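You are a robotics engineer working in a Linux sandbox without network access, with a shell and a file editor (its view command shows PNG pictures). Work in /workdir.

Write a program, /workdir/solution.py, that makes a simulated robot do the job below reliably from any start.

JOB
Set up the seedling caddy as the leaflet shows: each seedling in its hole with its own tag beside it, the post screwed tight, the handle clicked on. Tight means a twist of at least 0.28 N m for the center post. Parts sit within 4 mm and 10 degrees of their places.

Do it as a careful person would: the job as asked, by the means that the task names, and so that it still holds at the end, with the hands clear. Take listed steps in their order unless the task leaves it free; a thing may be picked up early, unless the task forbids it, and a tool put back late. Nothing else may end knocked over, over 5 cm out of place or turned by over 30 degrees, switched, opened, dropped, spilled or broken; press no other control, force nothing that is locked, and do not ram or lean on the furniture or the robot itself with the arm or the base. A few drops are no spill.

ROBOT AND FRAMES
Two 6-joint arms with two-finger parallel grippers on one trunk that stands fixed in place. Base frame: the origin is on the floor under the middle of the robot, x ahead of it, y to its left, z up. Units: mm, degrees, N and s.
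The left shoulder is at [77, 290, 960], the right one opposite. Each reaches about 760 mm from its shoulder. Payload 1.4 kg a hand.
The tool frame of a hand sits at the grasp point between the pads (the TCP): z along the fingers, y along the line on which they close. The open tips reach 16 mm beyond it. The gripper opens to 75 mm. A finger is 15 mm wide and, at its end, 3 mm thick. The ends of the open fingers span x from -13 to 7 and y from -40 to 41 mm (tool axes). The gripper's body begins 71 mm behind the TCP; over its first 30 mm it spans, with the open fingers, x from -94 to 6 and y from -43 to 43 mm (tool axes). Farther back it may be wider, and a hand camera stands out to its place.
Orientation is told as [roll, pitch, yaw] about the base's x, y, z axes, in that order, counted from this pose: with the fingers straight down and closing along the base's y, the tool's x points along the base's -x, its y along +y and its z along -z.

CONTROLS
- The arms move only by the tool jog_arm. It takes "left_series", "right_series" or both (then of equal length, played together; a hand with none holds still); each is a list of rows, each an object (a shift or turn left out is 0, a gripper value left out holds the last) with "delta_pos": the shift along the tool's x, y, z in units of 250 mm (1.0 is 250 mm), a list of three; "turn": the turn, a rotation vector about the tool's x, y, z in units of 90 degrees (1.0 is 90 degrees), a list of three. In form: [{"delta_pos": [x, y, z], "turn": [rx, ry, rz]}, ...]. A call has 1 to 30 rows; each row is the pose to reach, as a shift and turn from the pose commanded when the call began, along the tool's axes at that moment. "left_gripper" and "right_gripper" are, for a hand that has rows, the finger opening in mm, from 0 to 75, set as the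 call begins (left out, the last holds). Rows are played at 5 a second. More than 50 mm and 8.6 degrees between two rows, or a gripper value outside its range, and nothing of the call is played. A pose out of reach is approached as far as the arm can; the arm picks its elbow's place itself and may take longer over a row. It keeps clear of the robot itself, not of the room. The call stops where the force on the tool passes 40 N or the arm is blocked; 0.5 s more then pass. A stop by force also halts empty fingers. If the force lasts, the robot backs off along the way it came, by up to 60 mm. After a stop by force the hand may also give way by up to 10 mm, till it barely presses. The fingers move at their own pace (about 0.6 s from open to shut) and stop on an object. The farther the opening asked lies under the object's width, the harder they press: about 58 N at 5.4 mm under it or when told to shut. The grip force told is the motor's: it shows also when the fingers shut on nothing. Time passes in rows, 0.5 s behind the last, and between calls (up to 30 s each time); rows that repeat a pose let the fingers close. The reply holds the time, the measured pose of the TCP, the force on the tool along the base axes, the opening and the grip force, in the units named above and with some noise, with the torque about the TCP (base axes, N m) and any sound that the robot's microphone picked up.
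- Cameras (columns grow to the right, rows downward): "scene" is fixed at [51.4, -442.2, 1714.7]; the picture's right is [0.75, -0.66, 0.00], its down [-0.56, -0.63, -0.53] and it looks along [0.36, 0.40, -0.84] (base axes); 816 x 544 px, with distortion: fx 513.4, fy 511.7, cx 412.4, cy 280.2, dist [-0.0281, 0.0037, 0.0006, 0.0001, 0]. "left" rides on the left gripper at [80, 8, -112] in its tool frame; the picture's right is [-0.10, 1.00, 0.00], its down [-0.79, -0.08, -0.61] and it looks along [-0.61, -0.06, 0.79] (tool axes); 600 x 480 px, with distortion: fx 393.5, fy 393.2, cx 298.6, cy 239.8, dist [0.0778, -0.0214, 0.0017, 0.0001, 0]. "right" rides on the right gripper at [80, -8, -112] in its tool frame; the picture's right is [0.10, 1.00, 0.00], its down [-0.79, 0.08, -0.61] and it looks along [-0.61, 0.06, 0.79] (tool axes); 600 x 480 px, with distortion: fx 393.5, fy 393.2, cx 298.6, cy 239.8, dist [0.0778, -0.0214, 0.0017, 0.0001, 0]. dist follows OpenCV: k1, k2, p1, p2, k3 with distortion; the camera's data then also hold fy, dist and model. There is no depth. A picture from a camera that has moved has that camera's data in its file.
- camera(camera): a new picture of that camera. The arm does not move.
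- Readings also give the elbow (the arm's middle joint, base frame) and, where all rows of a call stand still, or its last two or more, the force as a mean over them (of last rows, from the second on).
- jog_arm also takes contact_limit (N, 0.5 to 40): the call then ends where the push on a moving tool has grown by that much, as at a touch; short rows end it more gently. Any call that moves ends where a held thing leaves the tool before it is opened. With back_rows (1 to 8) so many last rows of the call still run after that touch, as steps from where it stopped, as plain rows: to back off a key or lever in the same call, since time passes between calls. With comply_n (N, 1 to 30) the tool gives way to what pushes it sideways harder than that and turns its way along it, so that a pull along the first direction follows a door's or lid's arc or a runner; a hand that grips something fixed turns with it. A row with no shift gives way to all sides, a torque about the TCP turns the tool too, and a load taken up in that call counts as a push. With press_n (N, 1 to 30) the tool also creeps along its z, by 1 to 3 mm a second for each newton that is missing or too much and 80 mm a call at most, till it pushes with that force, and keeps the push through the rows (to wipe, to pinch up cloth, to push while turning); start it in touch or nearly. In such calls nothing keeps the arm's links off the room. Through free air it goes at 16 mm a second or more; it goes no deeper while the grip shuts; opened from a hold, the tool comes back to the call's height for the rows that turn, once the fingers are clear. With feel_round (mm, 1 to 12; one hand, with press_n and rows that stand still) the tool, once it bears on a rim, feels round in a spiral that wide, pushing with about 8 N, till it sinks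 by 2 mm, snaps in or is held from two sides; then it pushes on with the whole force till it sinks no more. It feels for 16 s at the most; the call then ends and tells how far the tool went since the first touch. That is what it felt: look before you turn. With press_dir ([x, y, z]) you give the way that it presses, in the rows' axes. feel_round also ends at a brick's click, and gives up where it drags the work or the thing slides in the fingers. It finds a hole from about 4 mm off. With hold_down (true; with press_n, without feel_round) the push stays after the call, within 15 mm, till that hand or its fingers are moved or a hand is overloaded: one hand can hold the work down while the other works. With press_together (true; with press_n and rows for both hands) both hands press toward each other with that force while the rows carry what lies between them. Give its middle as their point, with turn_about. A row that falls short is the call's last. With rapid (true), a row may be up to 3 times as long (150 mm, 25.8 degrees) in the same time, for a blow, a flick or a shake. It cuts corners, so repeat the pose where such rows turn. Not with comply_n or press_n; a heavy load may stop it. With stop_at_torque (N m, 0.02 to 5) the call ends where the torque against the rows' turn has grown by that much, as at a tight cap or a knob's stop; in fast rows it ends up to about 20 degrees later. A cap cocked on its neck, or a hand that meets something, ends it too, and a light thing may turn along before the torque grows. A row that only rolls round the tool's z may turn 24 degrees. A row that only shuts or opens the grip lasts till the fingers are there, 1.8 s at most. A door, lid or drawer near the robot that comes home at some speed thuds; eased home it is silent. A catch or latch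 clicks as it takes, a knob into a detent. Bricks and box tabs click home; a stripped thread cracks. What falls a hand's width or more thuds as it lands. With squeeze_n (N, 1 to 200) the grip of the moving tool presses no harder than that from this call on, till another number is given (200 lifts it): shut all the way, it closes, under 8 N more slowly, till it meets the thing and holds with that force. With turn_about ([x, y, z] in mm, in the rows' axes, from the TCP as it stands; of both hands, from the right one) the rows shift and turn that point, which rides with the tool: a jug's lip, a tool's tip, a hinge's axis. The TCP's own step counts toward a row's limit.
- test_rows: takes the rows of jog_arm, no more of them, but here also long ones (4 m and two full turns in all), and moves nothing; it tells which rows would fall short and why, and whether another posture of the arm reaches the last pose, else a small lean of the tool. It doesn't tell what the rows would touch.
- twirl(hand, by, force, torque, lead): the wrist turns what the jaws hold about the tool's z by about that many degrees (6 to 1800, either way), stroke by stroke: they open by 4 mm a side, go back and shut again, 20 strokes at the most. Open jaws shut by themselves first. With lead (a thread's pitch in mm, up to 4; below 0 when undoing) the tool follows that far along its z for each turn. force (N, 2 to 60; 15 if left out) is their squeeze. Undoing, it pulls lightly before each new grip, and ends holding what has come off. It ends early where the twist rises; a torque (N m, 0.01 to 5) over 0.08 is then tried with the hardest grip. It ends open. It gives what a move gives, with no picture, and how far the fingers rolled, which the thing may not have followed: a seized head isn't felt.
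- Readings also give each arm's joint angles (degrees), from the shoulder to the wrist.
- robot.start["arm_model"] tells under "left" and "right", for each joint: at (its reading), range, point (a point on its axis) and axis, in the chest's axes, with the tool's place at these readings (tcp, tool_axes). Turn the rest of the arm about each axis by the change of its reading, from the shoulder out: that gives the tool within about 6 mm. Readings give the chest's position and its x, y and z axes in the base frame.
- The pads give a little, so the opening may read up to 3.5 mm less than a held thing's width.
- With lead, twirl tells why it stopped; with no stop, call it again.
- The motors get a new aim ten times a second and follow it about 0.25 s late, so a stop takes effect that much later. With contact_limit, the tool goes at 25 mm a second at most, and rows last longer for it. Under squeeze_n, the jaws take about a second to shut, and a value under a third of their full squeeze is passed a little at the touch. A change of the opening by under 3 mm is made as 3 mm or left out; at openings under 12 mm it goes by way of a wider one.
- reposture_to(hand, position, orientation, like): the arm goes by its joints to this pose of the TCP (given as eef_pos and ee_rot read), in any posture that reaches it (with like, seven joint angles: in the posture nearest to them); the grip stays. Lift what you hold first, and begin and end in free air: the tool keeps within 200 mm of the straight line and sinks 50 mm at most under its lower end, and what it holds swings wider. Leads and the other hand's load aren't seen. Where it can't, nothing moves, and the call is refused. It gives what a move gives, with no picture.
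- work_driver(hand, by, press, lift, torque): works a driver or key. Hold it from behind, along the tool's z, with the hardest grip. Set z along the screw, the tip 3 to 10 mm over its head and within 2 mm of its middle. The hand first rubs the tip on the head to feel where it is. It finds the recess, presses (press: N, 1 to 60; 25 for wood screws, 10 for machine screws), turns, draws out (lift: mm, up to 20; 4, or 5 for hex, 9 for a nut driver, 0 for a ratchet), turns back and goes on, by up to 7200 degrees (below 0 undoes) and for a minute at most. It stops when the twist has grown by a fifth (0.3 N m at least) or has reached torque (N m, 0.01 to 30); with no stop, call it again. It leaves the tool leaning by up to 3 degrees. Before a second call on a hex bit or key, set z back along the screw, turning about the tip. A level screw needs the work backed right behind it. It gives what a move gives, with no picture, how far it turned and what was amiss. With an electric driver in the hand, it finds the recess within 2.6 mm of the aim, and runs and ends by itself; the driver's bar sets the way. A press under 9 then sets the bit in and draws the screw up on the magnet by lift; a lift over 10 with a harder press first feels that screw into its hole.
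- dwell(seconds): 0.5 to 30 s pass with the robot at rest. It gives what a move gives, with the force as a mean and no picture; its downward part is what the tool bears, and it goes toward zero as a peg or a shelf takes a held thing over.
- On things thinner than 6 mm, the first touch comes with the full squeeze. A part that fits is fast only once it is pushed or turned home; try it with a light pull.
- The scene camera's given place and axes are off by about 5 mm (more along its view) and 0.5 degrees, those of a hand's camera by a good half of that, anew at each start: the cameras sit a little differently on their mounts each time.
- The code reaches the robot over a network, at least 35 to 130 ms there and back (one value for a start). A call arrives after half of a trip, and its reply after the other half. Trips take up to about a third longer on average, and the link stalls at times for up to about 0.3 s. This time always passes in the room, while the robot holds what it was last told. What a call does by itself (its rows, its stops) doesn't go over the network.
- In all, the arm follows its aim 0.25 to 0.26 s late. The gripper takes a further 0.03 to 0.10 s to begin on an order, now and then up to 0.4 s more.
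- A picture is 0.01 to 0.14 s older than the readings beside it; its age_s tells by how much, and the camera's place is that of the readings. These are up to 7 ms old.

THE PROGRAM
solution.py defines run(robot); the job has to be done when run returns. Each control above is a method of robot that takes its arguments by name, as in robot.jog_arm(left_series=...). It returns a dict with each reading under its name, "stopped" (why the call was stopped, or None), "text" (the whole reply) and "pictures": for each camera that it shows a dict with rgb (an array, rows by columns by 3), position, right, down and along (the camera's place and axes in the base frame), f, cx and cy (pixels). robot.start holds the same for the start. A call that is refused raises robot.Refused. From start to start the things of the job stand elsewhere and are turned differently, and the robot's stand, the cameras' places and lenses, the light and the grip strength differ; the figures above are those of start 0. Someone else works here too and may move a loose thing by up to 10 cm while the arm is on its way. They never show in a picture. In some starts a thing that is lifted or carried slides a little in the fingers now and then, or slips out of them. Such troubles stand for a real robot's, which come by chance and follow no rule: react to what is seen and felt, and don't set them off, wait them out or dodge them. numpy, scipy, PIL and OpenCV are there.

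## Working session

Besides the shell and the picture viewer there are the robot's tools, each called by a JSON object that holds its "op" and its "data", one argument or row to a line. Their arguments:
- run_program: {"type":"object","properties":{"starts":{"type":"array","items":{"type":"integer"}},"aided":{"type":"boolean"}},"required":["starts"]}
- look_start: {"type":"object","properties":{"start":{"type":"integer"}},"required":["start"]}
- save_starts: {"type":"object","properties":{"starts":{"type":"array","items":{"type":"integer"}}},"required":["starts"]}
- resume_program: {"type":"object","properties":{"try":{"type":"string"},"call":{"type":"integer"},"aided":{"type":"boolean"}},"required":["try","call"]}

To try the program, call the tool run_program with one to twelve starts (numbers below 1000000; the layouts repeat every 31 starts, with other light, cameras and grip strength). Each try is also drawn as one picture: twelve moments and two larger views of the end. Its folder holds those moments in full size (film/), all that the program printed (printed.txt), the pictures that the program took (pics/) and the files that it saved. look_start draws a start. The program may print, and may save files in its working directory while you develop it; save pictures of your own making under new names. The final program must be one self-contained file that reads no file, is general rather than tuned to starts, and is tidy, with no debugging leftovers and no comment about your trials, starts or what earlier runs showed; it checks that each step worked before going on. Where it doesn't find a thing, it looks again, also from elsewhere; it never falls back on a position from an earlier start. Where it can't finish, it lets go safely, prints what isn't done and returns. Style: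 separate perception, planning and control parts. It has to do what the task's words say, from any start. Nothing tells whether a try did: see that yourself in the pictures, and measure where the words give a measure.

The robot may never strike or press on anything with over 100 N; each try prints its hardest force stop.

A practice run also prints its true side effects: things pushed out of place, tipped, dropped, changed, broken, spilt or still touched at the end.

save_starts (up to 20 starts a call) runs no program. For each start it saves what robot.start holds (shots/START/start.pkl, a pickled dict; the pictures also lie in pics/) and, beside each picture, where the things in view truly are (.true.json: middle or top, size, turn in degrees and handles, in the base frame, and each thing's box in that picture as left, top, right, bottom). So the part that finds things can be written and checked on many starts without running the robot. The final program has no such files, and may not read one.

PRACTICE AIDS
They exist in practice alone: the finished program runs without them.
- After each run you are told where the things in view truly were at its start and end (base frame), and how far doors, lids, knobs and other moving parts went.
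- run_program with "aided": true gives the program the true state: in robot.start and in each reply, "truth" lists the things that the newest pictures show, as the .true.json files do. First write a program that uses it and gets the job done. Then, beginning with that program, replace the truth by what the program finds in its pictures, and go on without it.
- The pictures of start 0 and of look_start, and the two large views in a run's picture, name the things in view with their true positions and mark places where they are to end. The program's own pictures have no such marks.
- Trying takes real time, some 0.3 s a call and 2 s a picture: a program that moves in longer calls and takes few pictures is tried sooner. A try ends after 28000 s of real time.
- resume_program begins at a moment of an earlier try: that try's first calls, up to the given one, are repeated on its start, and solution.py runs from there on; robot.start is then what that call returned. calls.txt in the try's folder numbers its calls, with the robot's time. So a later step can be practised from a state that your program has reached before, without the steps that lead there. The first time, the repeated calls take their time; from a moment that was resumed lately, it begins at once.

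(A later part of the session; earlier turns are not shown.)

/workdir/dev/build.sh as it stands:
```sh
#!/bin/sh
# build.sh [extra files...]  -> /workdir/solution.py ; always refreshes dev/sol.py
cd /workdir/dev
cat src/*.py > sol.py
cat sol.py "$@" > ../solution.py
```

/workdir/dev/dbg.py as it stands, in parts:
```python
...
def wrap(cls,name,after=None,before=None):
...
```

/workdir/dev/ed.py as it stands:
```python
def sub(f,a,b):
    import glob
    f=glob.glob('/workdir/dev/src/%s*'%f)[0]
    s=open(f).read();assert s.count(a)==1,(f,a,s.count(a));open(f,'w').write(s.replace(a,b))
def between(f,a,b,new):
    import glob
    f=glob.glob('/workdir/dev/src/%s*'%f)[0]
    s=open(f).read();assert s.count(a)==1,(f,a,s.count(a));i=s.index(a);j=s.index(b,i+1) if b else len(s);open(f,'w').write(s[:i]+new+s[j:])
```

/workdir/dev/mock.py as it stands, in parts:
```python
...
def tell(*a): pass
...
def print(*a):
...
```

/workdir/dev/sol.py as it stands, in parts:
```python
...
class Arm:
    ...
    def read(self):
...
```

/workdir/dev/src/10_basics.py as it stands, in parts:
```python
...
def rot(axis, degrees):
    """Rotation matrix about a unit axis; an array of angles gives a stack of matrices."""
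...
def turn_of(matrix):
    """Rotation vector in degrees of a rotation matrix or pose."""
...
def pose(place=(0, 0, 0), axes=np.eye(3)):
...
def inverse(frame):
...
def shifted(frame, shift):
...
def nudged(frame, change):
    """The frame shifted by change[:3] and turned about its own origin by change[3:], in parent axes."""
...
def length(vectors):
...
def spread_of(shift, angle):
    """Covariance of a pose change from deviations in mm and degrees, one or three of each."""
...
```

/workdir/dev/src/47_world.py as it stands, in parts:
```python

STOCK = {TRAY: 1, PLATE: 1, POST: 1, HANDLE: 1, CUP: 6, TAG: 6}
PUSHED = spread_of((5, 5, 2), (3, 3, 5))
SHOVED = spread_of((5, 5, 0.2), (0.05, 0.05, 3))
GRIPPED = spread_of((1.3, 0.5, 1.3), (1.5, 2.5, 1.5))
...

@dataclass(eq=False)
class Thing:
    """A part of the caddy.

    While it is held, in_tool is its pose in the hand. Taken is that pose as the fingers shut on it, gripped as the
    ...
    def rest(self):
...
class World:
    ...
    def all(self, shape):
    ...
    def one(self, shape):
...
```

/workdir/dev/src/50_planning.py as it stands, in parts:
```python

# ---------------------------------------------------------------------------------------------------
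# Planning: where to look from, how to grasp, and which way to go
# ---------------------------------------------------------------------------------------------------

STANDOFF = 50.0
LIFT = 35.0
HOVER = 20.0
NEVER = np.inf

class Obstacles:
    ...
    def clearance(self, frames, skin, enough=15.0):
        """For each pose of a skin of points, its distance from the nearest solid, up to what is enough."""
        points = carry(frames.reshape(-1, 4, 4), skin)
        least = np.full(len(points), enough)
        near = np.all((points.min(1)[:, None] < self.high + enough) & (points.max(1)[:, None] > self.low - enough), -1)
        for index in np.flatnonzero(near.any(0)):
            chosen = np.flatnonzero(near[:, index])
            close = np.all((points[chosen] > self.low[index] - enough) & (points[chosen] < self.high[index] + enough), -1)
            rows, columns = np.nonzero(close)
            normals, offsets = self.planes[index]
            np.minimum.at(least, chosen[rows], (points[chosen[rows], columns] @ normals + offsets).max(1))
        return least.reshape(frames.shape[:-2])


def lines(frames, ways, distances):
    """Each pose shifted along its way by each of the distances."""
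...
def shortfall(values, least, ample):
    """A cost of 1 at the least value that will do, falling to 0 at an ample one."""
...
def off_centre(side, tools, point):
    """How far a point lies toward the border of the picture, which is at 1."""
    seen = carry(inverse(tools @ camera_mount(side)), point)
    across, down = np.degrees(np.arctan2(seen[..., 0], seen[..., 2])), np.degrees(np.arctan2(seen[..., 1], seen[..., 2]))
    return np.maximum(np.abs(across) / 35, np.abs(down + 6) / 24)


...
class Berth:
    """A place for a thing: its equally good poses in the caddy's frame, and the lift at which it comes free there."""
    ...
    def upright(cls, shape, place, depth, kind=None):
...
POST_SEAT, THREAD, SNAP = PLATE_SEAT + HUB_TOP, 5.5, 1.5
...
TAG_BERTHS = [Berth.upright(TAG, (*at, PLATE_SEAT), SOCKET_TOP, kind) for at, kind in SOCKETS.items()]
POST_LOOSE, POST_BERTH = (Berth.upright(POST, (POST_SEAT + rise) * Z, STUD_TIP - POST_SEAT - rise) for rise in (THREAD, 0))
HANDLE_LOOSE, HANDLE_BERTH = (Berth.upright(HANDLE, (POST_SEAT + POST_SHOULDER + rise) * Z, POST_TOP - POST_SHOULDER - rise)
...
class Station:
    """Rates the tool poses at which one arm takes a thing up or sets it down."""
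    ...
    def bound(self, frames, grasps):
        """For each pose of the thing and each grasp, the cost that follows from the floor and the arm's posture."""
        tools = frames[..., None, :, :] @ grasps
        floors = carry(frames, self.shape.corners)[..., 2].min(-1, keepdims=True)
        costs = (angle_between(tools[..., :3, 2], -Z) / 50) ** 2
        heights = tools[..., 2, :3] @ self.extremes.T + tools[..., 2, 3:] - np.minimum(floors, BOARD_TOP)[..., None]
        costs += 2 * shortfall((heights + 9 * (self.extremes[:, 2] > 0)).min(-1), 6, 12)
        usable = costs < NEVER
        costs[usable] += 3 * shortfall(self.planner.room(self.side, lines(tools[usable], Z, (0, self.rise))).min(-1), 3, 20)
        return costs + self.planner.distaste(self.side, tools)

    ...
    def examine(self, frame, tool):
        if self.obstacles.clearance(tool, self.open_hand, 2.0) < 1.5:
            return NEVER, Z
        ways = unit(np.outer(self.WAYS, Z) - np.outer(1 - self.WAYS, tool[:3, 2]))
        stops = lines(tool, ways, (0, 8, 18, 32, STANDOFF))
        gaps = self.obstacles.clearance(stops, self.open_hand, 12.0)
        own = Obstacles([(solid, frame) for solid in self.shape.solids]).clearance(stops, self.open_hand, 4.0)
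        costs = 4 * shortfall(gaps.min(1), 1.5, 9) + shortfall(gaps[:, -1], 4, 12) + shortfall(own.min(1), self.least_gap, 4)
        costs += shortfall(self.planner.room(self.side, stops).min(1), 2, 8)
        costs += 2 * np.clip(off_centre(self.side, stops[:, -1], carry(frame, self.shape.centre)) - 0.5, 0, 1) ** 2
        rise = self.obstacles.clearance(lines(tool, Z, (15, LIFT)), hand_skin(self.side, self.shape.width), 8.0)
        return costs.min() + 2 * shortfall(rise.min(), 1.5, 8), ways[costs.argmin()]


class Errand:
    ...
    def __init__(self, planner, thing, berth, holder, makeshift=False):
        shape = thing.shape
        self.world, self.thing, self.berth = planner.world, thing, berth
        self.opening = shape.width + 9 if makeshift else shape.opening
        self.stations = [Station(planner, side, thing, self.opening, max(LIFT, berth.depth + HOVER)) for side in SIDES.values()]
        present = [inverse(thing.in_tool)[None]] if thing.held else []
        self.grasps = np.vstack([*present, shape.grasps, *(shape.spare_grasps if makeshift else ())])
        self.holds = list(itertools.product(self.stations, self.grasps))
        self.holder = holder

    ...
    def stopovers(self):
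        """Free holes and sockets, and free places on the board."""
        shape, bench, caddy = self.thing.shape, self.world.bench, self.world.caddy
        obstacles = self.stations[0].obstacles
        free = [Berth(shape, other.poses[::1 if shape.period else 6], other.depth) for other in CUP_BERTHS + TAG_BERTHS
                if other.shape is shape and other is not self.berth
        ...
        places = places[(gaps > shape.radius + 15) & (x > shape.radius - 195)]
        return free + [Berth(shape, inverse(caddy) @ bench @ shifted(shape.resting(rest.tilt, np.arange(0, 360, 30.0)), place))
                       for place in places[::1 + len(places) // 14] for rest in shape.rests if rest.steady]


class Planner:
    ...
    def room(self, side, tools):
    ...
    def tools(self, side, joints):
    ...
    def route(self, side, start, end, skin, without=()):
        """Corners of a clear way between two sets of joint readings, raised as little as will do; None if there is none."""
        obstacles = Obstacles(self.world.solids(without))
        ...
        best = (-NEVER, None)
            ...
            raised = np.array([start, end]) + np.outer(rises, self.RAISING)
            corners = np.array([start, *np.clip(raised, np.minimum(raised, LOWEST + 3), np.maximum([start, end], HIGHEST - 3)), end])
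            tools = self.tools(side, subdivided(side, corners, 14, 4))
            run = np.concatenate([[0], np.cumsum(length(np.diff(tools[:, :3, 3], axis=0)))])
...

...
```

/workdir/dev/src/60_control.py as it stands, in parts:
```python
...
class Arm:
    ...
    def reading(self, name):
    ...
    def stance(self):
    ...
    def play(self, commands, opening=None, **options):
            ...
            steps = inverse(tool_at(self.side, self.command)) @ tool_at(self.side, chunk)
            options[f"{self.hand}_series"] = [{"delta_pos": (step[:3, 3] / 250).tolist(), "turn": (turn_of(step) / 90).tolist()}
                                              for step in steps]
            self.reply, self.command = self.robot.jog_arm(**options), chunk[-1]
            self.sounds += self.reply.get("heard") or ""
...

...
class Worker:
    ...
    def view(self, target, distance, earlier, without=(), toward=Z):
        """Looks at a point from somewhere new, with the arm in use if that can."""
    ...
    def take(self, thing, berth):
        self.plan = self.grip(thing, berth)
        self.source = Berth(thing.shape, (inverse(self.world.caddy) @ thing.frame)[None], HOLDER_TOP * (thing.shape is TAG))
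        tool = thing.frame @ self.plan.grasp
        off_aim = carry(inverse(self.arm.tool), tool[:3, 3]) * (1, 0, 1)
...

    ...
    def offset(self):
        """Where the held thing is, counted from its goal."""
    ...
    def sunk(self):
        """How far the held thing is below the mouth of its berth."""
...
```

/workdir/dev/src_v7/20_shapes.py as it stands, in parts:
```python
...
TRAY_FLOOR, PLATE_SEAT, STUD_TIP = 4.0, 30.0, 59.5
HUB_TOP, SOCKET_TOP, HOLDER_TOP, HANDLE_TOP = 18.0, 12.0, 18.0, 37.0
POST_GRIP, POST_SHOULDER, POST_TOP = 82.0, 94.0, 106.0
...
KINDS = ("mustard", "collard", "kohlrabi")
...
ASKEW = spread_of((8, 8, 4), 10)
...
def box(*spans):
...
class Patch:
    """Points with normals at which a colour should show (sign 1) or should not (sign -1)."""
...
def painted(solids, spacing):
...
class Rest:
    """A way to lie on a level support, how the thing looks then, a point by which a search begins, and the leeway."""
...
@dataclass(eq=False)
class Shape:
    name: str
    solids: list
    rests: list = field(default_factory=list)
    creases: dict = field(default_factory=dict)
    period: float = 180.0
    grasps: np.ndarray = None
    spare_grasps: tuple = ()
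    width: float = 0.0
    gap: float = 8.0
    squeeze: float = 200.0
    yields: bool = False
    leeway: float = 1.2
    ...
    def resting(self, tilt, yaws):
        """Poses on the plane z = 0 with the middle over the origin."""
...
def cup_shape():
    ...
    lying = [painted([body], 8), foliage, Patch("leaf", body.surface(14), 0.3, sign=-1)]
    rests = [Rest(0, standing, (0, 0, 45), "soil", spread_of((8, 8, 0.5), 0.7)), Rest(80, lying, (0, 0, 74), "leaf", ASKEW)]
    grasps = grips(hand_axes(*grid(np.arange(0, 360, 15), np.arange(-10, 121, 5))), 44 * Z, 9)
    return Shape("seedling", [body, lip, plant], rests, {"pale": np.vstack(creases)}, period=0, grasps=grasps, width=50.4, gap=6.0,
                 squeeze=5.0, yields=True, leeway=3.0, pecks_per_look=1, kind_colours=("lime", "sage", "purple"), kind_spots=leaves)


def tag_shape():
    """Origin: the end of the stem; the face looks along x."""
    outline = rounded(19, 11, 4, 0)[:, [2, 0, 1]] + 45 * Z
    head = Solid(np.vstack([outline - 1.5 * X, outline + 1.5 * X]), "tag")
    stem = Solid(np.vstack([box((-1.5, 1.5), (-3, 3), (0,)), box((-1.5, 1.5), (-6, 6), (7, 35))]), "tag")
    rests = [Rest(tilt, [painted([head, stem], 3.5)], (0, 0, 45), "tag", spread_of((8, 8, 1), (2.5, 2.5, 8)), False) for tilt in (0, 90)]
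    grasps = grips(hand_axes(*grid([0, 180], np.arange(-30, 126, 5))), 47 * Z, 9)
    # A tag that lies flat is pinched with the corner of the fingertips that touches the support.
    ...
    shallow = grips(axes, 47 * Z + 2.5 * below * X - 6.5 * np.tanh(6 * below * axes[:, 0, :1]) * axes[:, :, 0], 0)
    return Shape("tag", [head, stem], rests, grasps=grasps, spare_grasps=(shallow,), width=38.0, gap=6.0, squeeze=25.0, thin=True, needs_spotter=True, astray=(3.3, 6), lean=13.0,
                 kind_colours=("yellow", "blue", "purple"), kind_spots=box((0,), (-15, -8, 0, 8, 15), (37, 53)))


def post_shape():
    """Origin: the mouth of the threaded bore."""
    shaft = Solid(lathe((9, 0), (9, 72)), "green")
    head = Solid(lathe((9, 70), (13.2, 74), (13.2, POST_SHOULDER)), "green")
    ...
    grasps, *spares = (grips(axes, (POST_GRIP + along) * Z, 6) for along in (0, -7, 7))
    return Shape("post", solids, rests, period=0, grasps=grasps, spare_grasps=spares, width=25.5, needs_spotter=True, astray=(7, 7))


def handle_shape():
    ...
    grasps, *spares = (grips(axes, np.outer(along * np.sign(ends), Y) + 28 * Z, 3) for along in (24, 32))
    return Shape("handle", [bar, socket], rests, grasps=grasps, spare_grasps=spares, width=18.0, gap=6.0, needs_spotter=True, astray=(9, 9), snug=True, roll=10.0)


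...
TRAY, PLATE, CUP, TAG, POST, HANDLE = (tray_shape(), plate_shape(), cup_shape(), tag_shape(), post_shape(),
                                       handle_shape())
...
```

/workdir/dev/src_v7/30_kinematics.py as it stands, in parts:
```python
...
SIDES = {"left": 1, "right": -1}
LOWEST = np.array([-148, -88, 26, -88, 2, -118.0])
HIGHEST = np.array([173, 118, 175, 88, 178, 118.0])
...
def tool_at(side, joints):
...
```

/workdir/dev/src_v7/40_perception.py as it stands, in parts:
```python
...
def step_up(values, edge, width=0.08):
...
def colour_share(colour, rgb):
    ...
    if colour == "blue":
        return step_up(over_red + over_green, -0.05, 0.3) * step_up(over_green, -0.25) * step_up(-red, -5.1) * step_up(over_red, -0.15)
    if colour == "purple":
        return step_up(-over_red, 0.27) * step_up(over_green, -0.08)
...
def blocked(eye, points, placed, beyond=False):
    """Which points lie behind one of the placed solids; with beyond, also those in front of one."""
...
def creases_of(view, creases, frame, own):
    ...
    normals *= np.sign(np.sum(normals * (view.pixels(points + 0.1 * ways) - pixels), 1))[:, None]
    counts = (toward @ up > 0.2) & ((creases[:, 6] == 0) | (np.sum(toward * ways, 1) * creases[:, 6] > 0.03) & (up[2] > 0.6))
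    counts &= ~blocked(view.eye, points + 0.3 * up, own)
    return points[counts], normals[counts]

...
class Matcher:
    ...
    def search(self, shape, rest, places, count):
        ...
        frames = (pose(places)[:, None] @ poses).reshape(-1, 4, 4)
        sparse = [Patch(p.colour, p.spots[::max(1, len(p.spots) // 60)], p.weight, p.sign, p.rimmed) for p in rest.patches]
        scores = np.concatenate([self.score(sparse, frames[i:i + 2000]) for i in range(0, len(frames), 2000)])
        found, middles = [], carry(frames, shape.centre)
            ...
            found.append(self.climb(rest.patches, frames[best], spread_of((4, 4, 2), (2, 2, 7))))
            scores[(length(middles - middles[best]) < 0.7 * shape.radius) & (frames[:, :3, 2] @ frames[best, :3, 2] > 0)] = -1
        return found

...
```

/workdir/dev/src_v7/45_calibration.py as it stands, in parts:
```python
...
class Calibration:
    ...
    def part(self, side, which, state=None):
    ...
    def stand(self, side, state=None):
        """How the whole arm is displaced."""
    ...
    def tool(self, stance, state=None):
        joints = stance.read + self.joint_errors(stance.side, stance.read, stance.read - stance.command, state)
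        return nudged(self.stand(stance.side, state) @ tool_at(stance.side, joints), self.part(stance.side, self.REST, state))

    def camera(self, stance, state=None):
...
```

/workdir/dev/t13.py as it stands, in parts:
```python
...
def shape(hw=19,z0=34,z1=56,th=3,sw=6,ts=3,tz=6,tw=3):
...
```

```bash
cd /workdir/dev; for f in $(grep -l Traceback ../runs/*/printed.txt); do echo $f $(tail -1 $f | cut -c1-120); done; cat > p9.py <<'EOF'
from ed import *
sub('20','''    rests = [Rest(0, standing, (0, 0, 45), "soil", spread_of((8, 8, 0.5), 0.7)), Rest(80, lying, (0, 0, 74), "leaf", ASKEW)]
''','''    rests = [Rest(0, standing, (0, 0, 45), "soil", spread_of((8, 8, 0.5), 0.7)),
             Rest(80, lying, (0, 0, 74), "leaf", ASKEW)]
''')
between('20','    return Shape("seedling"','\n\ndef tag_shape','''    return Shape("seedling", [body, lip, plant], rests, {"pale": np.vstack(creases)}, period=0, grasps=grasps,
                 width=50.4, gap=6.0, squeeze=5.0, yields=True, leeway=3.0, pecks_per_look=1,
                 kind_colours=("lime", "sage", "purple"), kind_spots=leaves)
''')
sub('20','''    rests = [Rest(tilt, [painted([head, stem], 3.5)], (0, 0, 45), "tag", spread_of((8, 8, 1), (2.5, 2.5, 8)), False) for tilt in (0, 90)]
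''','''    spread = spread_of((8, 8, 1), (2.5, 2.5, 8))
    rests = [Rest(tilt, [painted([head, stem], 3.5)], (0, 0, 45), "tag", spread, steady=False) for tilt in (0, 90)]
''')
between('20','    return Shape("tag"','\n\ndef post_shape','''    return Shape("tag", [head, stem], rests, grasps=grasps, spare_grasps=(shallow,), width=38.0, gap=6.0, squeeze=25.0,
                 thin=True, needs_spotter=True, astray=(3.3, 6), lean=13.0,
                 kind_colours=("yellow", "blue", "purple"), kind_spots=box((0,), (-15, -8, 0, 8, 15), (37, 53)))
''')
sub('20','width=25.5, needs_spotter=True, astray=(7, 7))','width=25.5,\n                 needs_spotter=True, astray=(7, 7))')
sub('20','width=18.0, gap=6.0, needs_spotter=True,','width=18.0, gap=6.0,\n                 needs_spotter=True,')
sub('20','''class Shape:
    name: str
''','''class Shape:
    """What a kind of thing looks like, and how it is handled.

    Period: the turn about its z after which it looks the same, 0 if it is round.
    Width, gap, squeeze: its width between the pads, the room on each side of the open fingers, and the grip's force.
    Leeway: how far off it still finds its hole. Astray: how far off, along x and y, it sinks beside the hole.
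    Needs_spotter: its own hand's camera cannot tell where its foot is. Snug: it must be wiggled to go on.
    Roll: how far it may roll between the pads. Lean: how far it may seem to lean in its place.
    Kind_colours: its colour for each of KINDS, which shows at the kind_spots.
    """
    name: str
''')
sub('40','''        return step_up(over_red + over_green, -0.05, 0.3) * step_up(over_green, -0.25) * step_up(-red, -5.1) * step_up(over_red, -0.15)
''','''        hue = step_up(over_red + over_green, -0.05, 0.3) * step_up(over_green, -0.25) * step_up(over_red, -0.15)
        return hue * step_up(-red, -5.1)
''')
sub('40','''    counts = (toward @ up > 0.2) & ((creases[:, 6] == 0) | (np.sum(toward * ways, 1) * creases[:, 6] > 0.03) & (up[2] > 0.6))
    counts &= ~blocked(view.eye, points + 0.3 * up, own)
''','''    facing = (creases[:, 6] == 0) | (np.sum(toward * ways, 1) * creases[:, 6] > 0.03) & (up[2] > 0.6)
    counts = facing & (toward @ up > 0.2) & ~blocked(view.eye, points + 0.3 * up, own)
''')
sub('40','''        sparse = [Patch(p.colour, p.spots[::max(1, len(p.spots) // 60)], p.weight, p.sign, p.rimmed) for p in rest.patches]
''','''        sparse = [replace(patch, spots=patch.spots[::max(1, len(patch.spots) // 60)]) for patch in rest.patches]
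''')
sub('40','''            scores[(length(middles - middles[best]) < 0.7 * shape.radius) & (frames[:, :3, 2] @ frames[best, :3, 2] > 0)] = -1
''','''            same_way = frames[:, :3, 2] @ frames[best, :3, 2] > 0
            scores[same_way & (length(middles - middles[best]) < 0.7 * shape.radius)] = -1
''')
sub('45','''        return nudged(self.stand(stance.side, state) @ tool_at(stance.side, joints), self.part(stance.side, self.REST, state))
''','''        tool = self.stand(stance.side, state) @ tool_at(stance.side, joints)
        return nudged(tool, self.part(stance.side, self.REST, state))
''')
sub('50','''        near = np.all((points.min(1)[:, None] < self.high + enough) & (points.max(1)[:, None] > self.low - enough), -1)
''','''        low, high = self.low - enough, self.high + enough
        near = np.all((points.min(1)[:, None] < high) & (points.max(1)[:, None] > low), -1)
''')
sub('50','''            close = np.all((points[chosen] > self.low[index] - enough) & (points[chosen] < self.high[index] + enough), -1)
            rows, columns = np.nonzero(close)
''','''            rows, columns = np.nonzero(np.all((points[chosen] > low[index]) & (points[chosen] < high[index]), -1))
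''')
sub('50','''    across, down = np.degrees(np.arctan2(seen[..., 0], seen[..., 2])), np.degrees(np.arctan2(seen[..., 1], seen[..., 2]))
''','''    across, down = (np.degrees(np.arctan2(seen[..., axis], seen[..., 2])) for axis in (0, 1))
''')
between('50','POST_LOOSE, POST_BERTH =','\n\n@dataclass\nclass Transfer','''POST_BERTH = Berth.upright(POST, POST_SEAT * Z, STUD_TIP - POST_SEAT)
POST_LOOSE = Berth.upright(POST, (POST_SEAT + THREAD) * Z, POST_BERTH.depth - THREAD)
HANDLE_BERTH = Berth.upright(HANDLE, (POST_SEAT + POST_SHOULDER) * Z, POST_TOP - POST_SHOULDER)
HANDLE_LOOSE = Berth.upright(HANDLE, (POST_SEAT + POST_SHOULDER + SNAP) * Z, HANDLE_BERTH.depth - SNAP)
HANDLE_ANY_WAY = replace(HANDLE_LOOSE, poses=HANDLE_LOOSE.poses[0] @ pose(axes=rot(Z, np.arange(0, 360, 10.0))))
''')
sub('50','''        costs[usable] += 3 * shortfall(self.planner.room(self.side, lines(tools[usable], Z, (0, self.rise))).min(-1), 3, 20)
''','''        room = self.planner.room(self.side, lines(tools[usable], Z, (0, self.rise))).min(-1)
        costs[usable] += 3 * shortfall(room, 3, 20)
''')
sub('50','''        costs = 4 * shortfall(gaps.min(1), 1.5, 9) + shortfall(gaps[:, -1], 4, 12) + shortfall(own.min(1), self.least_gap, 4)
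        costs += shortfall(self.planner.room(self.side, stops).min(1), 2, 8)
''','''        costs = 4 * shortfall(gaps.min(1), 1.5, 9) + shortfall(gaps[:, -1], 4, 12)
        costs += shortfall(own.min(1), self.least_gap, 4) + shortfall(self.planner.room(self.side, stops).min(1), 2, 8)
''')
sub('50','''        self.stations = [Station(planner, side, thing, self.opening, max(LIFT, berth.depth + HOVER)) for side in SIDES.values()]
''','''        rise = max(LIFT, berth.depth + HOVER)
        self.stations = [Station(planner, side, thing, self.opening, rise) for side in SIDES.values()]
''')
sub('50','''        return free + [Berth(shape, inverse(caddy) @ bench @ shifted(shape.resting(rest.tilt, np.arange(0, 360, 30.0)), place))
                       for place in places[::1 + len(places) // 14] for rest in shape.rests if rest.steady]
''','''        rests = [shape.resting(rest.tilt, np.arange(0, 360, 30.0)) for rest in shape.rests if rest.steady]
        return free + [Berth(shape, inverse(caddy) @ bench @ shifted(poses, place))
                       for place in places[::1 + len(places) // 14] for poses in rests]
''')
sub('50','''"""Corners of a clear way between two sets of joint readings, raised as little as will do; None if there is none."""''','''"""Corners of a clear way between two sets of joint readings, raised no more than needed; or None."""''')
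sub('50','''            corners = np.array([start, *np.clip(raised, np.minimum(raised, LOWEST + 3), np.maximum([start, end], HIGHEST - 3)), end])
''','''            corners = np.array([start, *np.minimum(raised, np.maximum([start, end], HIGHEST - 3)), end])
''')
sub('60','''            options[f"{self.hand}_series"] = [{"delta_pos": (step[:3, 3] / 250).tolist(), "turn": (turn_of(step) / 90).tolist()}
                                              for step in steps]
''','''            options[f"{self.hand}_series"] = [
                {"delta_pos": (step[:3, 3] / 250).tolist(), "turn": (turn_of(step) / 90).tolist()} for step in steps]
''')
sub('60','''        self.source = Berth(thing.shape, (inverse(self.world.caddy) @ thing.frame)[None], HOLDER_TOP * (thing.shape is TAG))
''','''        depth = HOLDER_TOP if thing.shape is TAG else 0.0
        self.source = Berth(thing.shape, (inverse(self.world.caddy) @ thing.frame)[None], depth)
''')
sub('45','''

@dataclass
class Stance:''','''

# ---------------------------------------------------------------------------------------------------
# Perception: where the hands and their cameras truly are
# ---------------------------------------------------------------------------------------------------

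@dataclass
class Stance:''')
sub('47','''

STOCK = {''','''

# ---------------------------------------------------------------------------------------------------
# Perception: keeping track of the things
# ---------------------------------------------------------------------------------------------------

STOCK = {''')
EOF
PYTHONPATH=. python3 p9.py; awk 'length>120{print FILENAME":"FNR":"$0}' src/*.py; cat mock.py | head -80
```

```text
../runs/008_start1/printed.txt KeyError: 'left hand would fall short'
../runs/013_start4/printed.txt <run_path>.Trouble: the fingers missed the mustard seedling
../runs/017_start4/printed.txt AttributeError: 'NoneType' object has no attribute 'shape'
../runs/024_start4/printed.txt Refused: row 1 steps farther than a row can; nothing moved
../runs/026_start2/printed.txt AssertionError
../runs/033_start100/printed.txt TypeError: Value after ba.pkl ba.py ba2.pkl ba2.py ba3.py ba4.py base.py body.py body2.py build.sh cal.pkl cams.pkl crop.py dbg.py e1.py e2.py e3.py e4.py e5.py ed.py ex1.py ex2.py ex3.py ex4.py ex5.py ex6.py fitlib.py geo1.py geo2.py geo3.py geo4.py geo5.py geo6.py geo7.py geo8.py kin0.py layouts.pkl leaf.py lg.sh mock.py mont.py ob.py ov.py p1.py p2.py p3.py p4.py p5.py p6.py p7.py p8.py plateT.pkl res.sh scan.pkl sol.py src src_v1 src_v2 src_v3 src_v4 src_v5 src_v6 src_v7 stroke.py t.py t1.py t10.py t11.py t12.py t13.py t14.py t15.py t16.py t17.py t18.py t19.py t2.py t20.py t21.py t22.py t23.py t24.py t25.py t26.py t27.py t28.py t29.py t3.py t30.py t31.py t32.py t33.py t34.py t35.py t36.py t37.py t38.py t39.py t4.py t40.py t41.py t42.py t43.py t44.py t45.py t46.py t47.py t48.py t5.py t50.py t51.py t52.py t53.py t54.py t55.py t56.py t6.py t7.py t8.py t9.py tagT.pkl trayT.pkl vis.py must be an iterable, not float
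../runs/033_start103/printed.txt TypeError: Value after ba.pkl ba.py ba2.pkl ba2.py ba3.py ba4.py base.py body.py body2.py build.sh cal.pkl cams.pkl crop.py dbg.py e1.py e2.py e3.py e4.py e5.py ed.py ex1.py ex2.py ex3.py ex4.py ex5.py ex6.py fitlib.py geo1.py geo2.py geo3.py geo4.py geo5.py geo6.py geo7.py geo8.py kin0.py layouts.pkl leaf.py lg.sh mock.py mont.py ob.py ov.py p1.py p2.py p3.py p4.py p5.py p6.py p7.py p8.py plateT.pkl res.sh scan.pkl sol.py src src_v1 src_v2 src_v3 src_v4 src_v5 src_v6 src_v7 stroke.py t.py t1.py t10.py t11.py t12.py t13.py t14.py t15.py t16.py t17.py t18.py t19.py t2.py t20.py t21.py t22.py t23.py t24.py t25.py t26.py t27.py t28.py t29.py t3.py t30.py t31.py t32.py t33.py t34.py t35.py t36.py t37.py t38.py t39.py t4.py t40.py t41.py t42.py t43.py t44.py t45.py t46.py t47.py t48.py t5.py t50.py t51.py t52.py t53.py t54.py t55.py t56.py t6.py t7.py t8.py t9.py tagT.pkl trayT.pkl vis.py must be an iterable, not float
../runs/033_start105/printed.txt TypeError: Value after ba.pkl ba.py ba2.pkl ba2.py ba3.py ba4.py base.py body.py body2.py build.sh cal.pkl cams.pkl crop.py dbg.py e1.py e2.py e3.py e4.py e5.py ed.py ex1.py ex2.py ex3.py ex4.py ex5.py ex6.py fitlib.py geo1.py geo2.py geo3.py geo4.py geo5.py geo6.py geo7.py geo8.py kin0.py layouts.pkl leaf.py lg.sh mock.py mont.py ob.py ov.py p1.py p2.py p3.py p4.py p5.py p6.py p7.py p8.py plateT.pkl res.sh scan.pkl sol.py src src_v1 src_v2 src_v3 src_v4 src_v5 src_v6 src_v7 stroke.py t.py t1.py t10.py t11.py t12.py t13.py t14.py t15.py t16.py t17.py t18.py t19.py t2.py t20.py t21.py t22.py t23.py t24.py t25.py t26.py t27.py t28.py t29.py t3.py t30.py t31.py t32.py t33.py t34.py t35.py t36.py t37.py t38.py t39.py t4.py t40.py t41.py t42.py t43.py t44.py t45.py t46.py t47.py t48.py t5.py t50.py t51.py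 t52.py t53.py t54.py t55.py t56.py t6.py t7.py t8.py t9.py tagT.pkl trayT.pkl vis.py must be an iterable, not float
../runs/033_start107/printed.txt TypeError: Value after ba.pkl ba.py ba2.pkl ba2.py ba3.py ba4.py base.py body.py body2.py build.sh cal.pkl cams.pkl crop.py dbg.py e1.py e2.py e3.py e4.py e5.py ed.py ex1.py ex2.py ex3.py ex4.py ex5.py ex6.py fitlib.py geo1.py geo2.py geo3.py geo4.py geo5.py geo6.py geo7.py geo8.py kin0.py layouts.pkl leaf.py lg.sh mock.py mont.py ob.py ov.py p1.py p2.py p3.py p4.py p5.py p6.py p7.py p8.py plateT.pkl res.sh scan.pkl sol.py src src_v1 src_v2 src_v3 src_v4 src_v5 src_v6 src_v7 stroke.py t.py t1.py t10.py t11.py t12.py t13.py t14.py t15.py t16.py t17.py t18.py t19.py t2.py t20.py t21.py t22.py t23.py t24.py t25.py t26.py t27.py t28.py t29.py t3.py t30.py t31.py t32.py t33.py t34.py t35.py t36.py t37.py t38.py t39.py t4.py t40.py t41.py t42.py t43.py t44.py t45.py t46.py t47.py t48.py t5.py t50.py t51.py t52.py t53.py t54.py t55.py t56.py t6.py t7.py t8.py t9.py tagT.pkl trayT.pkl vis.py must be an iterable, not float
../runs/033_start109/printed.txt TypeError: Value after ba.pkl ba.py ba2.pkl ba2.py ba3.py ba4.py base.py body.py body2.py build.sh cal.pkl cams.pkl crop.py dbg.py e1.py e2.py e3.py e4.py e5.py ed.py ex1.py ex2.py ex3.py ex4.py ex5.py ex6.py fitlib.py geo1.py geo2.py geo3.py geo4.py geo5.py geo6.py geo7.py geo8.py kin0.py layouts.pkl leaf.py lg.sh mock.py mont.py ob.py ov.py p1.py p2.py p3.py p4.py p5.py p6.py p7.py p8.py plateT.pkl res.sh scan.pkl sol.py src src_v1 src_v2 src_v3 src_v4 src_v5 src_v6 src_v7 stroke.py t.py t1.py t10.py t11.py t12.py t13.py t14.py t15.py t16.py t17.py t18.py t19.py t2.py t20.py t21.py t22.py t23.py t24.py t25.py t26.py t27.py t28.py t29.py t3.py t30.py t31.py t32.py t33.py t34.py t35.py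 t36.py t37.py t38.py t39.py t4.py t40.py t41.py t42.py t43.py t44.py t45.py t46.py t47.py t48.py t5.py t50.py t51.py t52.py t53.py t54.py t55.py t56.py t6.py t7.py t8.py t9.py tagT.pkl trayT.pkl vis.py must be an iterable, not float
../runs/033_start111/printed.txt TypeError: Value after ba.pkl ba.py ba2.pkl ba2.py ba3.py ba4.py base.py body.py body2.py build.sh cal.pkl cams.pkl crop.py dbg.py e1.py e2.py e3.py e4.py e5.py ed.py ex1.py ex2.py ex3.py ex4.py ex5.py ex6.py fitlib.py geo1.py geo2.py geo3.py geo4.py geo5.py geo6.py geo7.py geo8.py kin0.py layouts.pkl leaf.py lg.sh mock.py mont.py ob.py ov.py p1.py p2.py p3.py p4.py p5.py p6.py p7.py p8.py plateT.pkl res.sh scan.pkl sol.py src src_v1 src_v2 src_v3 src_v4 src_v5 src_v6 src_v7 stroke.py t.py t1.py t10.py t11.py t12.py t13.py t14.py t15.py t16.py t17.py t18.py t19.py t2.py t20.py t21.py t22.py t23.py t24.py t25.py t26.py t27.py t28.py t29.py t3.py t30.py t31.py t32.py t33.py t34.py t35.py t36.py t37.py t38.py t39.py t4.py t40.py t41.py t42.py t43.py t44.py t45.py t46.py t47.py t48.py t5.py t50.py t51.py t52.py t53.py t54.py t55.py t56.py t6.py t7.py t8.py t9.py tagT.pkl trayT.pkl vis.py must be an iterable, not float
../runs/033_start114/printed.txt TypeError: Value after ba.pkl ba.py ba2.pkl ba2.py ba3.py ba4.py base.py body.py body2.py build.sh cal.pkl cams.pkl crop.py dbg.py e1.py e2.py e3.py e4.py e5.py ed.py ex1.py ex2.py ex3.py ex4.py ex5.py ex6.py fitlib.py geo1.py geo2.py geo3.py geo4.py geo5.py geo6.py geo7.py geo8.py kin0.py layouts.pkl leaf.py lg.sh mock.py mont.py ob.py ov.py p1.py p2.py p3.py p4.py p5.py p6.py p7.py p8.py plateT.pkl res.sh scan.pkl sol.py src src_v1 src_v2 src_v3 src_v4 src_v5 src_v6 src_v7 stroke.py t.py t1.py t10.py t11.py t12.py t13.py t14.py t15.py t16.py t17.py t18.py t19.py t2.py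 t20.py t21.py t22.py t23.py t24.py t25.py t26.py t27.py t28.py t29.py t3.py t30.py t31.py t32.py t33.py t34.py t35.py t36.py t37.py t38.py t39.py t4.py t40.py t41.py t42.py t43.py t44.py t45.py t46.py t47.py t48.py t5.py t50.py t51.py t52.py t53.py t54.py t55.py t56.py t6.py t7.py t8.py t9.py tagT.pkl trayT.pkl vis.py must be an iterable, not float
../runs/033_start117/printed.txt TypeError: Value after ba.pkl ba.py ba2.pkl ba2.py ba3.py ba4.py base.py body.py body2.py build.sh cal.pkl cams.pkl crop.py dbg.py e1.py e2.py e3.py e4.py e5.py ed.py ex1.py ex2.py ex3.py ex4.py ex5.py ex6.py fitlib.py geo1.py geo2.py geo3.py geo4.py geo5.py geo6.py geo7.py geo8.py kin0.py layouts.pkl leaf.py lg.sh mock.py mont.py ob.py ov.py p1.py p2.py p3.py p4.py p5.py p6.py p7.py p8.py plateT.pkl res.sh scan.pkl sol.py src src_v1 src_v2 src_v3 src_v4 src_v5 src_v6 src_v7 stroke.py t.py t1.py t10.py t11.py t12.py t13.py t14.py t15.py t16.py t17.py t18.py t19.py t2.py t20.py t21.py t22.py t23.py t24.py t25.py t26.py t27.py t28.py t29.py t3.py t30.py t31.py t32.py t33.py t34.py t35.py t36.py t37.py t38.py t39.py t4.py t40.py t41.py t42.py t43.py t44.py t45.py t46.py t47.py t48.py t5.py t50.py t51.py t52.py t53.py t54.py t55.py t56.py t6.py t7.py t8.py t9.py tagT.pkl trayT.pkl vis.py must be an iterable, not float
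../runs/033_start123/printed.txt TypeError: Value after ba.pkl ba.py ba2.pkl ba2.py ba3.py ba4.py base.py body.py body2.py build.sh cal.pkl cams.pkl crop.py dbg.py e1.py e2.py e3.py e4.py e5.py ed.py ex1.py ex2.py ex3.py ex4.py ex5.py ex6.py fitlib.py geo1.py geo2.py geo3.py geo4.py geo5.py geo6.py geo7.py geo8.py kin0.py layouts.pkl leaf.py lg.sh mock.py mont.py ob.py ov.py p1.py p2.py p3.py p4.py p5.py p6.py p7.py p8.py plateT.pkl res.sh scan.pkl sol.py src src_v1 src_v2 src_v3 src_v4 src_v5 src_v6 src_v7 stroke.py t.py t1.py t10.py t11.py t12.py t13.py t14.py t15.py t16.py t17.py t18.py t19.py t2.py t20.py t21.py t22.py t23.py t24.py t25.py t26.py t27.py t28.py t29.py t3.py t30.py t31.py t32.py t33.py t34.py t35.py t36.py t37.py t38.py t39.py t4.py t40.py t41.py t42.py t43.py t44.py t45.py t46.py t47.py t48.py t5.py t50.py t51.py t52.py t53.py t54.py t55.py t56.py t6.py t7.py t8.py t9.py tagT.pkl trayT.pkl vis.py must be an iterable, not float
../runs/033_start94/printed.txt TypeError: Value after ba.pkl ba.py ba2.pkl ba2.py ba3.py ba4.py base.py body.py body2.py build.sh cal.pkl cams.pkl crop.py dbg.py e1.py e2.py e3.py e4.py e5.py ed.py ex1.py ex2.py ex3.py ex4.py ex5.py ex6.py fitlib.py geo1.py geo2.py geo3.py geo4.py geo5.py geo6.py geo7.py geo8.py kin0.py layouts.pkl leaf.py lg.sh mock.py mont.py ob.py ov.py p1.py p2.py p3.py p4.py p5.py p6.py p7.py p8.py plateT.pkl res.sh scan.pkl sol.py src src_v1 src_v2 src_v3 src_v4 src_v5 src_v6 src_v7 stroke.py t.py t1.py t10.py t11.py t12.py t13.py t14.py t15.py t16.py t17.py t18.py t19.py t2.py t20.py t21.py t22.py t23.py t24.py t25.py t26.py t27.py t28.py t29.py t3.py t30.py t31.py t32.py t33.py t34.py t35.py t36.py t37.py t38.py t39.py t4.py t40.py t41.py t42.py t43.py t44.py t45.py t46.py t47.py t48.py t5.py t50.py t51.py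 t52.py t53.py t54.py t55.py t56.py t6.py t7.py t8.py t9.py tagT.pkl trayT.pkl vis.py must be an iterable, not float
../runs/033_start95/printed.txt TypeError: Value after ba.pkl ba.py ba2.pkl ba2.py ba3.py ba4.py base.py body.py body2.py build.sh cal.pkl cams.pkl crop.py dbg.py e1.py e2.py e3.py e4.py e5.py ed.py ex1.py ex2.py ex3.py ex4.py ex5.py ex6.py fitlib.py geo1.py geo2.py geo3.py geo4.py geo5.py geo6.py geo7.py geo8.py kin0.py layouts.pkl leaf.py lg.sh mock.py mont.py ob.py ov.py p1.py p2.py p3.py p4.py p5.py p6.py p7.py p8.py plateT.pkl res.sh scan.pkl sol.py src src_v1 src_v2 src_v3 src_v4 src_v5 src_v6 src_v7 stroke.py t.py t1.py t10.py t11.py t12.py t13.py t14.py t15.py t16.py t17.py t18.py t19.py t2.py t20.py t21.py t22.py t23.py t24.py t25.py t26.py t27.py t28.py t29.py t3.py t30.py t31.py t32.py t33.py t34.py t35.py t36.py t37.py t38.py t39.py t4.py t40.py t41.py t42.py t43.py t44.py t45.py t46.py t47.py t48.py t5.py t50.py t51.py t52.py t53.py t54.py t55.py t56.py t6.py t7.py t8.py t9.py tagT.pkl trayT.pkl vis.py must be an iterable, not float
../runs/033_start99/printed.txt TypeError: Value after ba.pkl ba.py ba2.pkl ba2.py ba3.py ba4.py base.py body.py body2.py build.sh cal.pkl cams.pkl crop.py dbg.py e1.py e2.py e3.py e4.py e5.py ed.py ex1.py ex2.py ex3.py ex4.py ex5.py ex6.py fitlib.py geo1.py geo2.py geo3.py geo4.py geo5.py geo6.py geo7.py geo8.py kin0.py layouts.pkl leaf.py lg.sh mock.py mont.py ob.py ov.py p1.py p2.py p3.py p4.py p5.py p6.py p7.py p8.py plateT.pkl res.sh scan.pkl sol.py src src_v1 src_v2 src_v3 src_v4 src_v5 src_v6 src_v7 stroke.py t.py t1.py t10.py t11.py t12.py t13.py t14.py t15.py t16.py t17.py t18.py t19.py t2.py t20.py t21.py t22.py t23.py t24.py t25.py t26.py t27.py t28.py t29.py t3.py t30.py t31.py t32.py t33.py t34.py t35.py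 t36.py t37.py t38.py t39.py t4.py t40.py t41.py t42.py t43.py t44.py t45.py t46.py t47.py t48.py t5.py t50.py t51.py t52.py t53.py t54.py t55.py t56.py t6.py t7.py t8.py t9.py tagT.pkl trayT.pkl vis.py must be an iterable, not float
"""Control-flow smoke test: ideal arms, truth in place of pictures.  mock.py LAYOUT..."""
import sys,pickle,time,builtins
exec(open('/workdir/dev/sol.py').read())
src=open('/workdir/dev/t6.py').read().replace('from vis import *','');exec(src)
def tell(*a): pass
def off(*a): return 0
LOG=[]
def print(*a):
    if not str(a[0]).startswith(' '): LOG.append(' '.join(map(str,a)))
class Fake:
    class Refused(Exception): pass
    def __init__(s):
        s.T={'left':pose((300,134,967),FINGERS_DOWN),'right':pose((258,-472,1027),FINGERS_DOWN)};s.o={'left':75.,'right':75.};s.n=0;s.tw=0;s.job=None;s.heard=None;s.start=s.reply()
    def reply(s):
        r={'stopped':None,'text':'','heard':s.heard};s.heard=None
        for h,T in s.T.items():
            r[h+'_eef_pos']=list(T[:3,3]);r[h+'_ee_rot']=list(Rotation.from_matrix(T[:3,:3]@FINGERS_DOWN).as_euler('xyz',degrees=True))
            r[h+'_grip_width']=s.o[h];r[h+'_torque']=[0,0,0.6*(s.tw>2)];r[h+'_contact_force']=[0,0,0];r[h+'_joint angles']=[0]*7
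        return r
    def reposture_to(s,**k): return s.reply()
    def jog_arm(s,**k):
        s.n+=1
        for h in s.T:
            if h+'_series' in k:
                rows=k[h+'_series'];assert 1<=len(rows)<=30
                P=np.array([np.eye(4)]+[pose(np.array(r['delta_pos'])*250,turn(np.array(r['turn'])*90)) for r in rows]);c=change_between(P[:-1],P[1:])
                assert length(c[:,:3]).max()<50 and length(c[:,3:]).max()<8.6
                s.T[h]=s.T[h]@P[-1];s.tw+='stop_at_torque' in k
                if h+'_gripper' in k:
                    s.o[h]=k[h+'_gripper']
                    if s.o[h]==0:
                        tool=s.job.arm.tool;t=min(s.job.world.things[1:],key=lambda t:length(carry(t.frame,t.shape.grasps[:,:3,3])-tool[:3,3]).min());s.o[h]=t.shape.width-1
                        if k['squeeze_n']==20: s.heard='snap'
        return s.reply()
def look(s):
    w=s.world;w.pictures+=1
    if not w.things:
        t=truth_world(K);w.things=t.things
        for x in w.things[:2]+[t.one(PLATE)]: w.put(x,x.frame,np.eye(6))
    for t in w.things:
        t.last_seen=w.pictures;t.doubted=False
        if t.held: t.frame=w.calibration.tool(w.bystander or s.arm.stance)@t.in_tool
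        elif t.shape is POST and s.arm.robot.tw>2 and not t.frame[2,3]<799: t.frame=w.caddy@POST_BERTH.poses[0]
        elif t.shape is HANDLE and s.clicked: t.frame=w.caddy@HANDLE_BERTH.poses[0]
    return w.calibration.camera(s.arm.stance)[:3,3]
Worker.look=look
_cs=Worker.call_spotter
def cs(s):
    _cs(s)
    if s.spotter_out:
        d=s.world.calibration.camera(s.arms[-s.arm.side].stance)[:3,3]-s.held.frame[:3,3];LOG.append('(%d,%d,%d)'%(length(d),heading(d),90-angle_between(d,Z)))
    else: LOG.append('(no spotter)')
Worker.call_spotter=cs
_eff=Arm.effort
Arm.effort=lambda s,*a:0*_eff(s,*a)
Arm.FRICTION=Arm.FRICTION*0.05;Arm.DITHER=Arm.DITHER*0.01
if __name__=='__main__':
  for K in map(int,sys.argv[1:]):
    t0=time.time();r=Fake();r.job=Job(r);LOG.clear();r.job.work();builtins.print(K,r.n,'%.0fs'%(time.time()-t0),' '.join(LOG)[:420],flush=True)
```

```bash
cd /workdir/dev; cat >> dbg.py <<'EOF'
wrap(Worker,'peck',lambda s,r,aim:(print('     peck',aim[:2],s.offset()[:2],'%.1f'%s.sunk(),s.arm.reading('contact_force')),s.spotter_out and tell(s.held,'spotted')))
wrap(Worker,'lower',lambda s,r:print('     down',s.offset(),s.arm.reading('contact_force')))
wrap(Fitter,'stroke',lambda s,r,*a:(print('     stroke',r),tell(s.world.one(POST))))
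_fol=Arm.follow
def _follow(s,legs,extra=0.0,**k):
    _fol(s,legs,extra,**k)
    if np.ndim(extra): print('     twist',s.reading('torque'),s.reading('contact_force'),s.opening)
Arm.follow=_follow
EOF
./build.sh; nproc; for k in "1 2 4" "7 10 14" "24 28 11" "15 19 20" "23 27 29"; do python3 mock.py $k & done 2>&1 | cut -c1-260; wait
```

```text
2
24 343 27s (324,-119,30) (294,120,30) (385,-119,37) (385,119,37) (324,-119,30) (324,119,30) (294,120,30) (413,-89,22) (263,-104,23) The caddy is set up.
15 348 30s (385,-119,37) (324,119,30) (355,-119,37) (324,119,30) (324,-119,30) (294,-120,30) (294,-119,30) (324,119,30) (413,-89,22) (233,-89,23) The caddy is set up.
23 345 32s (354,-119,29) (324,119,30) (324,-119,30) (324,119,30) (324,-119,30) (324,-119,30) (324,-119,30) (324,119,30) (264,-104,30) (233,-104,23) The caddy is set up.
1 330 32s (324,-120,30) (294,120,30) (385,-119,37) (385,119,37) (324,-119,30) (324,119,30) (294,120,30) (234,-104,30) (322,-89,15) The caddy is set up.
7 359 41s (294,120,30) (294,120,30) (385,-119,37) (385,119,37) (355,119,37) (324,120,30) (294,120,30) (295,-150,37) (352,-104,15) The caddy is set up.
19 326 26s (324,-120,30) (294,120,30) (385,-119,37) (385,119,37) (324,-119,30) (324,119,30) (294,120,30) (413,-89,22) (322,-89,15) The caddy is set up.
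2 346 24s (324,-119,30) (294,120,30) (385,-119,37) (385,119,37) (324,-119,30) (324,119,30) (294,120,30) (413,-89,22) (352,-104,15) The caddy is set up.
27 327 27s (385,-119,37) (294,120,30) (385,-119,37) (385,119,37) (324,120,30) (324,120,30) (294,120,30) (295,-119,37) (324,-104,30) The caddy is set up.
28 326 36s (355,-119,37) (385,119,37) (294,119,30) (355,119,37) (324,119,30) (294,119,30) (295,119,30) (294,-89,30) (294,-89,30) The caddy is set up.
20 316 20s (324,-120,30) (294,120,30) (385,-119,37) (385,119,37) (324,-119,30) (324,119,30) (294,120,30) (294,-104,30) (322,-89,15) The caddy is set up.
10 350 36s (355,-119,37) (295,119,30) (325,-119,37) (295,119,30) (324,-119,30) (294,-120,30) (324,119,30) (295,119,30) (323,-74,22) Trouble: the hand has no clear way (263,-74,23) The caddy is set up.
29 320 20s (323,-119,22) (324,119,30) (324,-119,30) (354,-119,29) (294,-120,30) (294,-119,30) (324,-119,30) (353,-89,22) (322,-89,15) The caddy is set up.
4 332 24s (355,-119,37) (295,119,30) (325,-119,37) (295,119,30) (324,-119,30) (294,-120,30) (324,119,30) (295,119,30) (295,-119,37) (263,-74,23) The caddy is set up.
11 339 20s (355,-120,37) (295,119,30) (355,-119,37) (295,119,30) (324,-119,30) (294,-119,30) (324,119,30) (295,119,30) (294,-119,30) (234,-89,30) The caddy is set up.
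14 328 12s (354,-120,29) (385,-119,37) (324,119,30) (324,-119,30) (294,-120,30) (294,-119,30) (294,-119,30) (234,-104,30) (293,-89,22) The caddy is set up.
```

```bash
cd /workdir/dev; ./build.sh; cp -r src src_v8; cmp sol.py ../solution.py && python3 -c "
import ast,sys;ast.parse(open('/workdir/solution.py').read());print('ok')"; wc -l ../solution.py; df -h /workdir | tail -1
```

```text
ok
2535 ../solution.py
/dev/vda        252G   15G   67G  18% /
```

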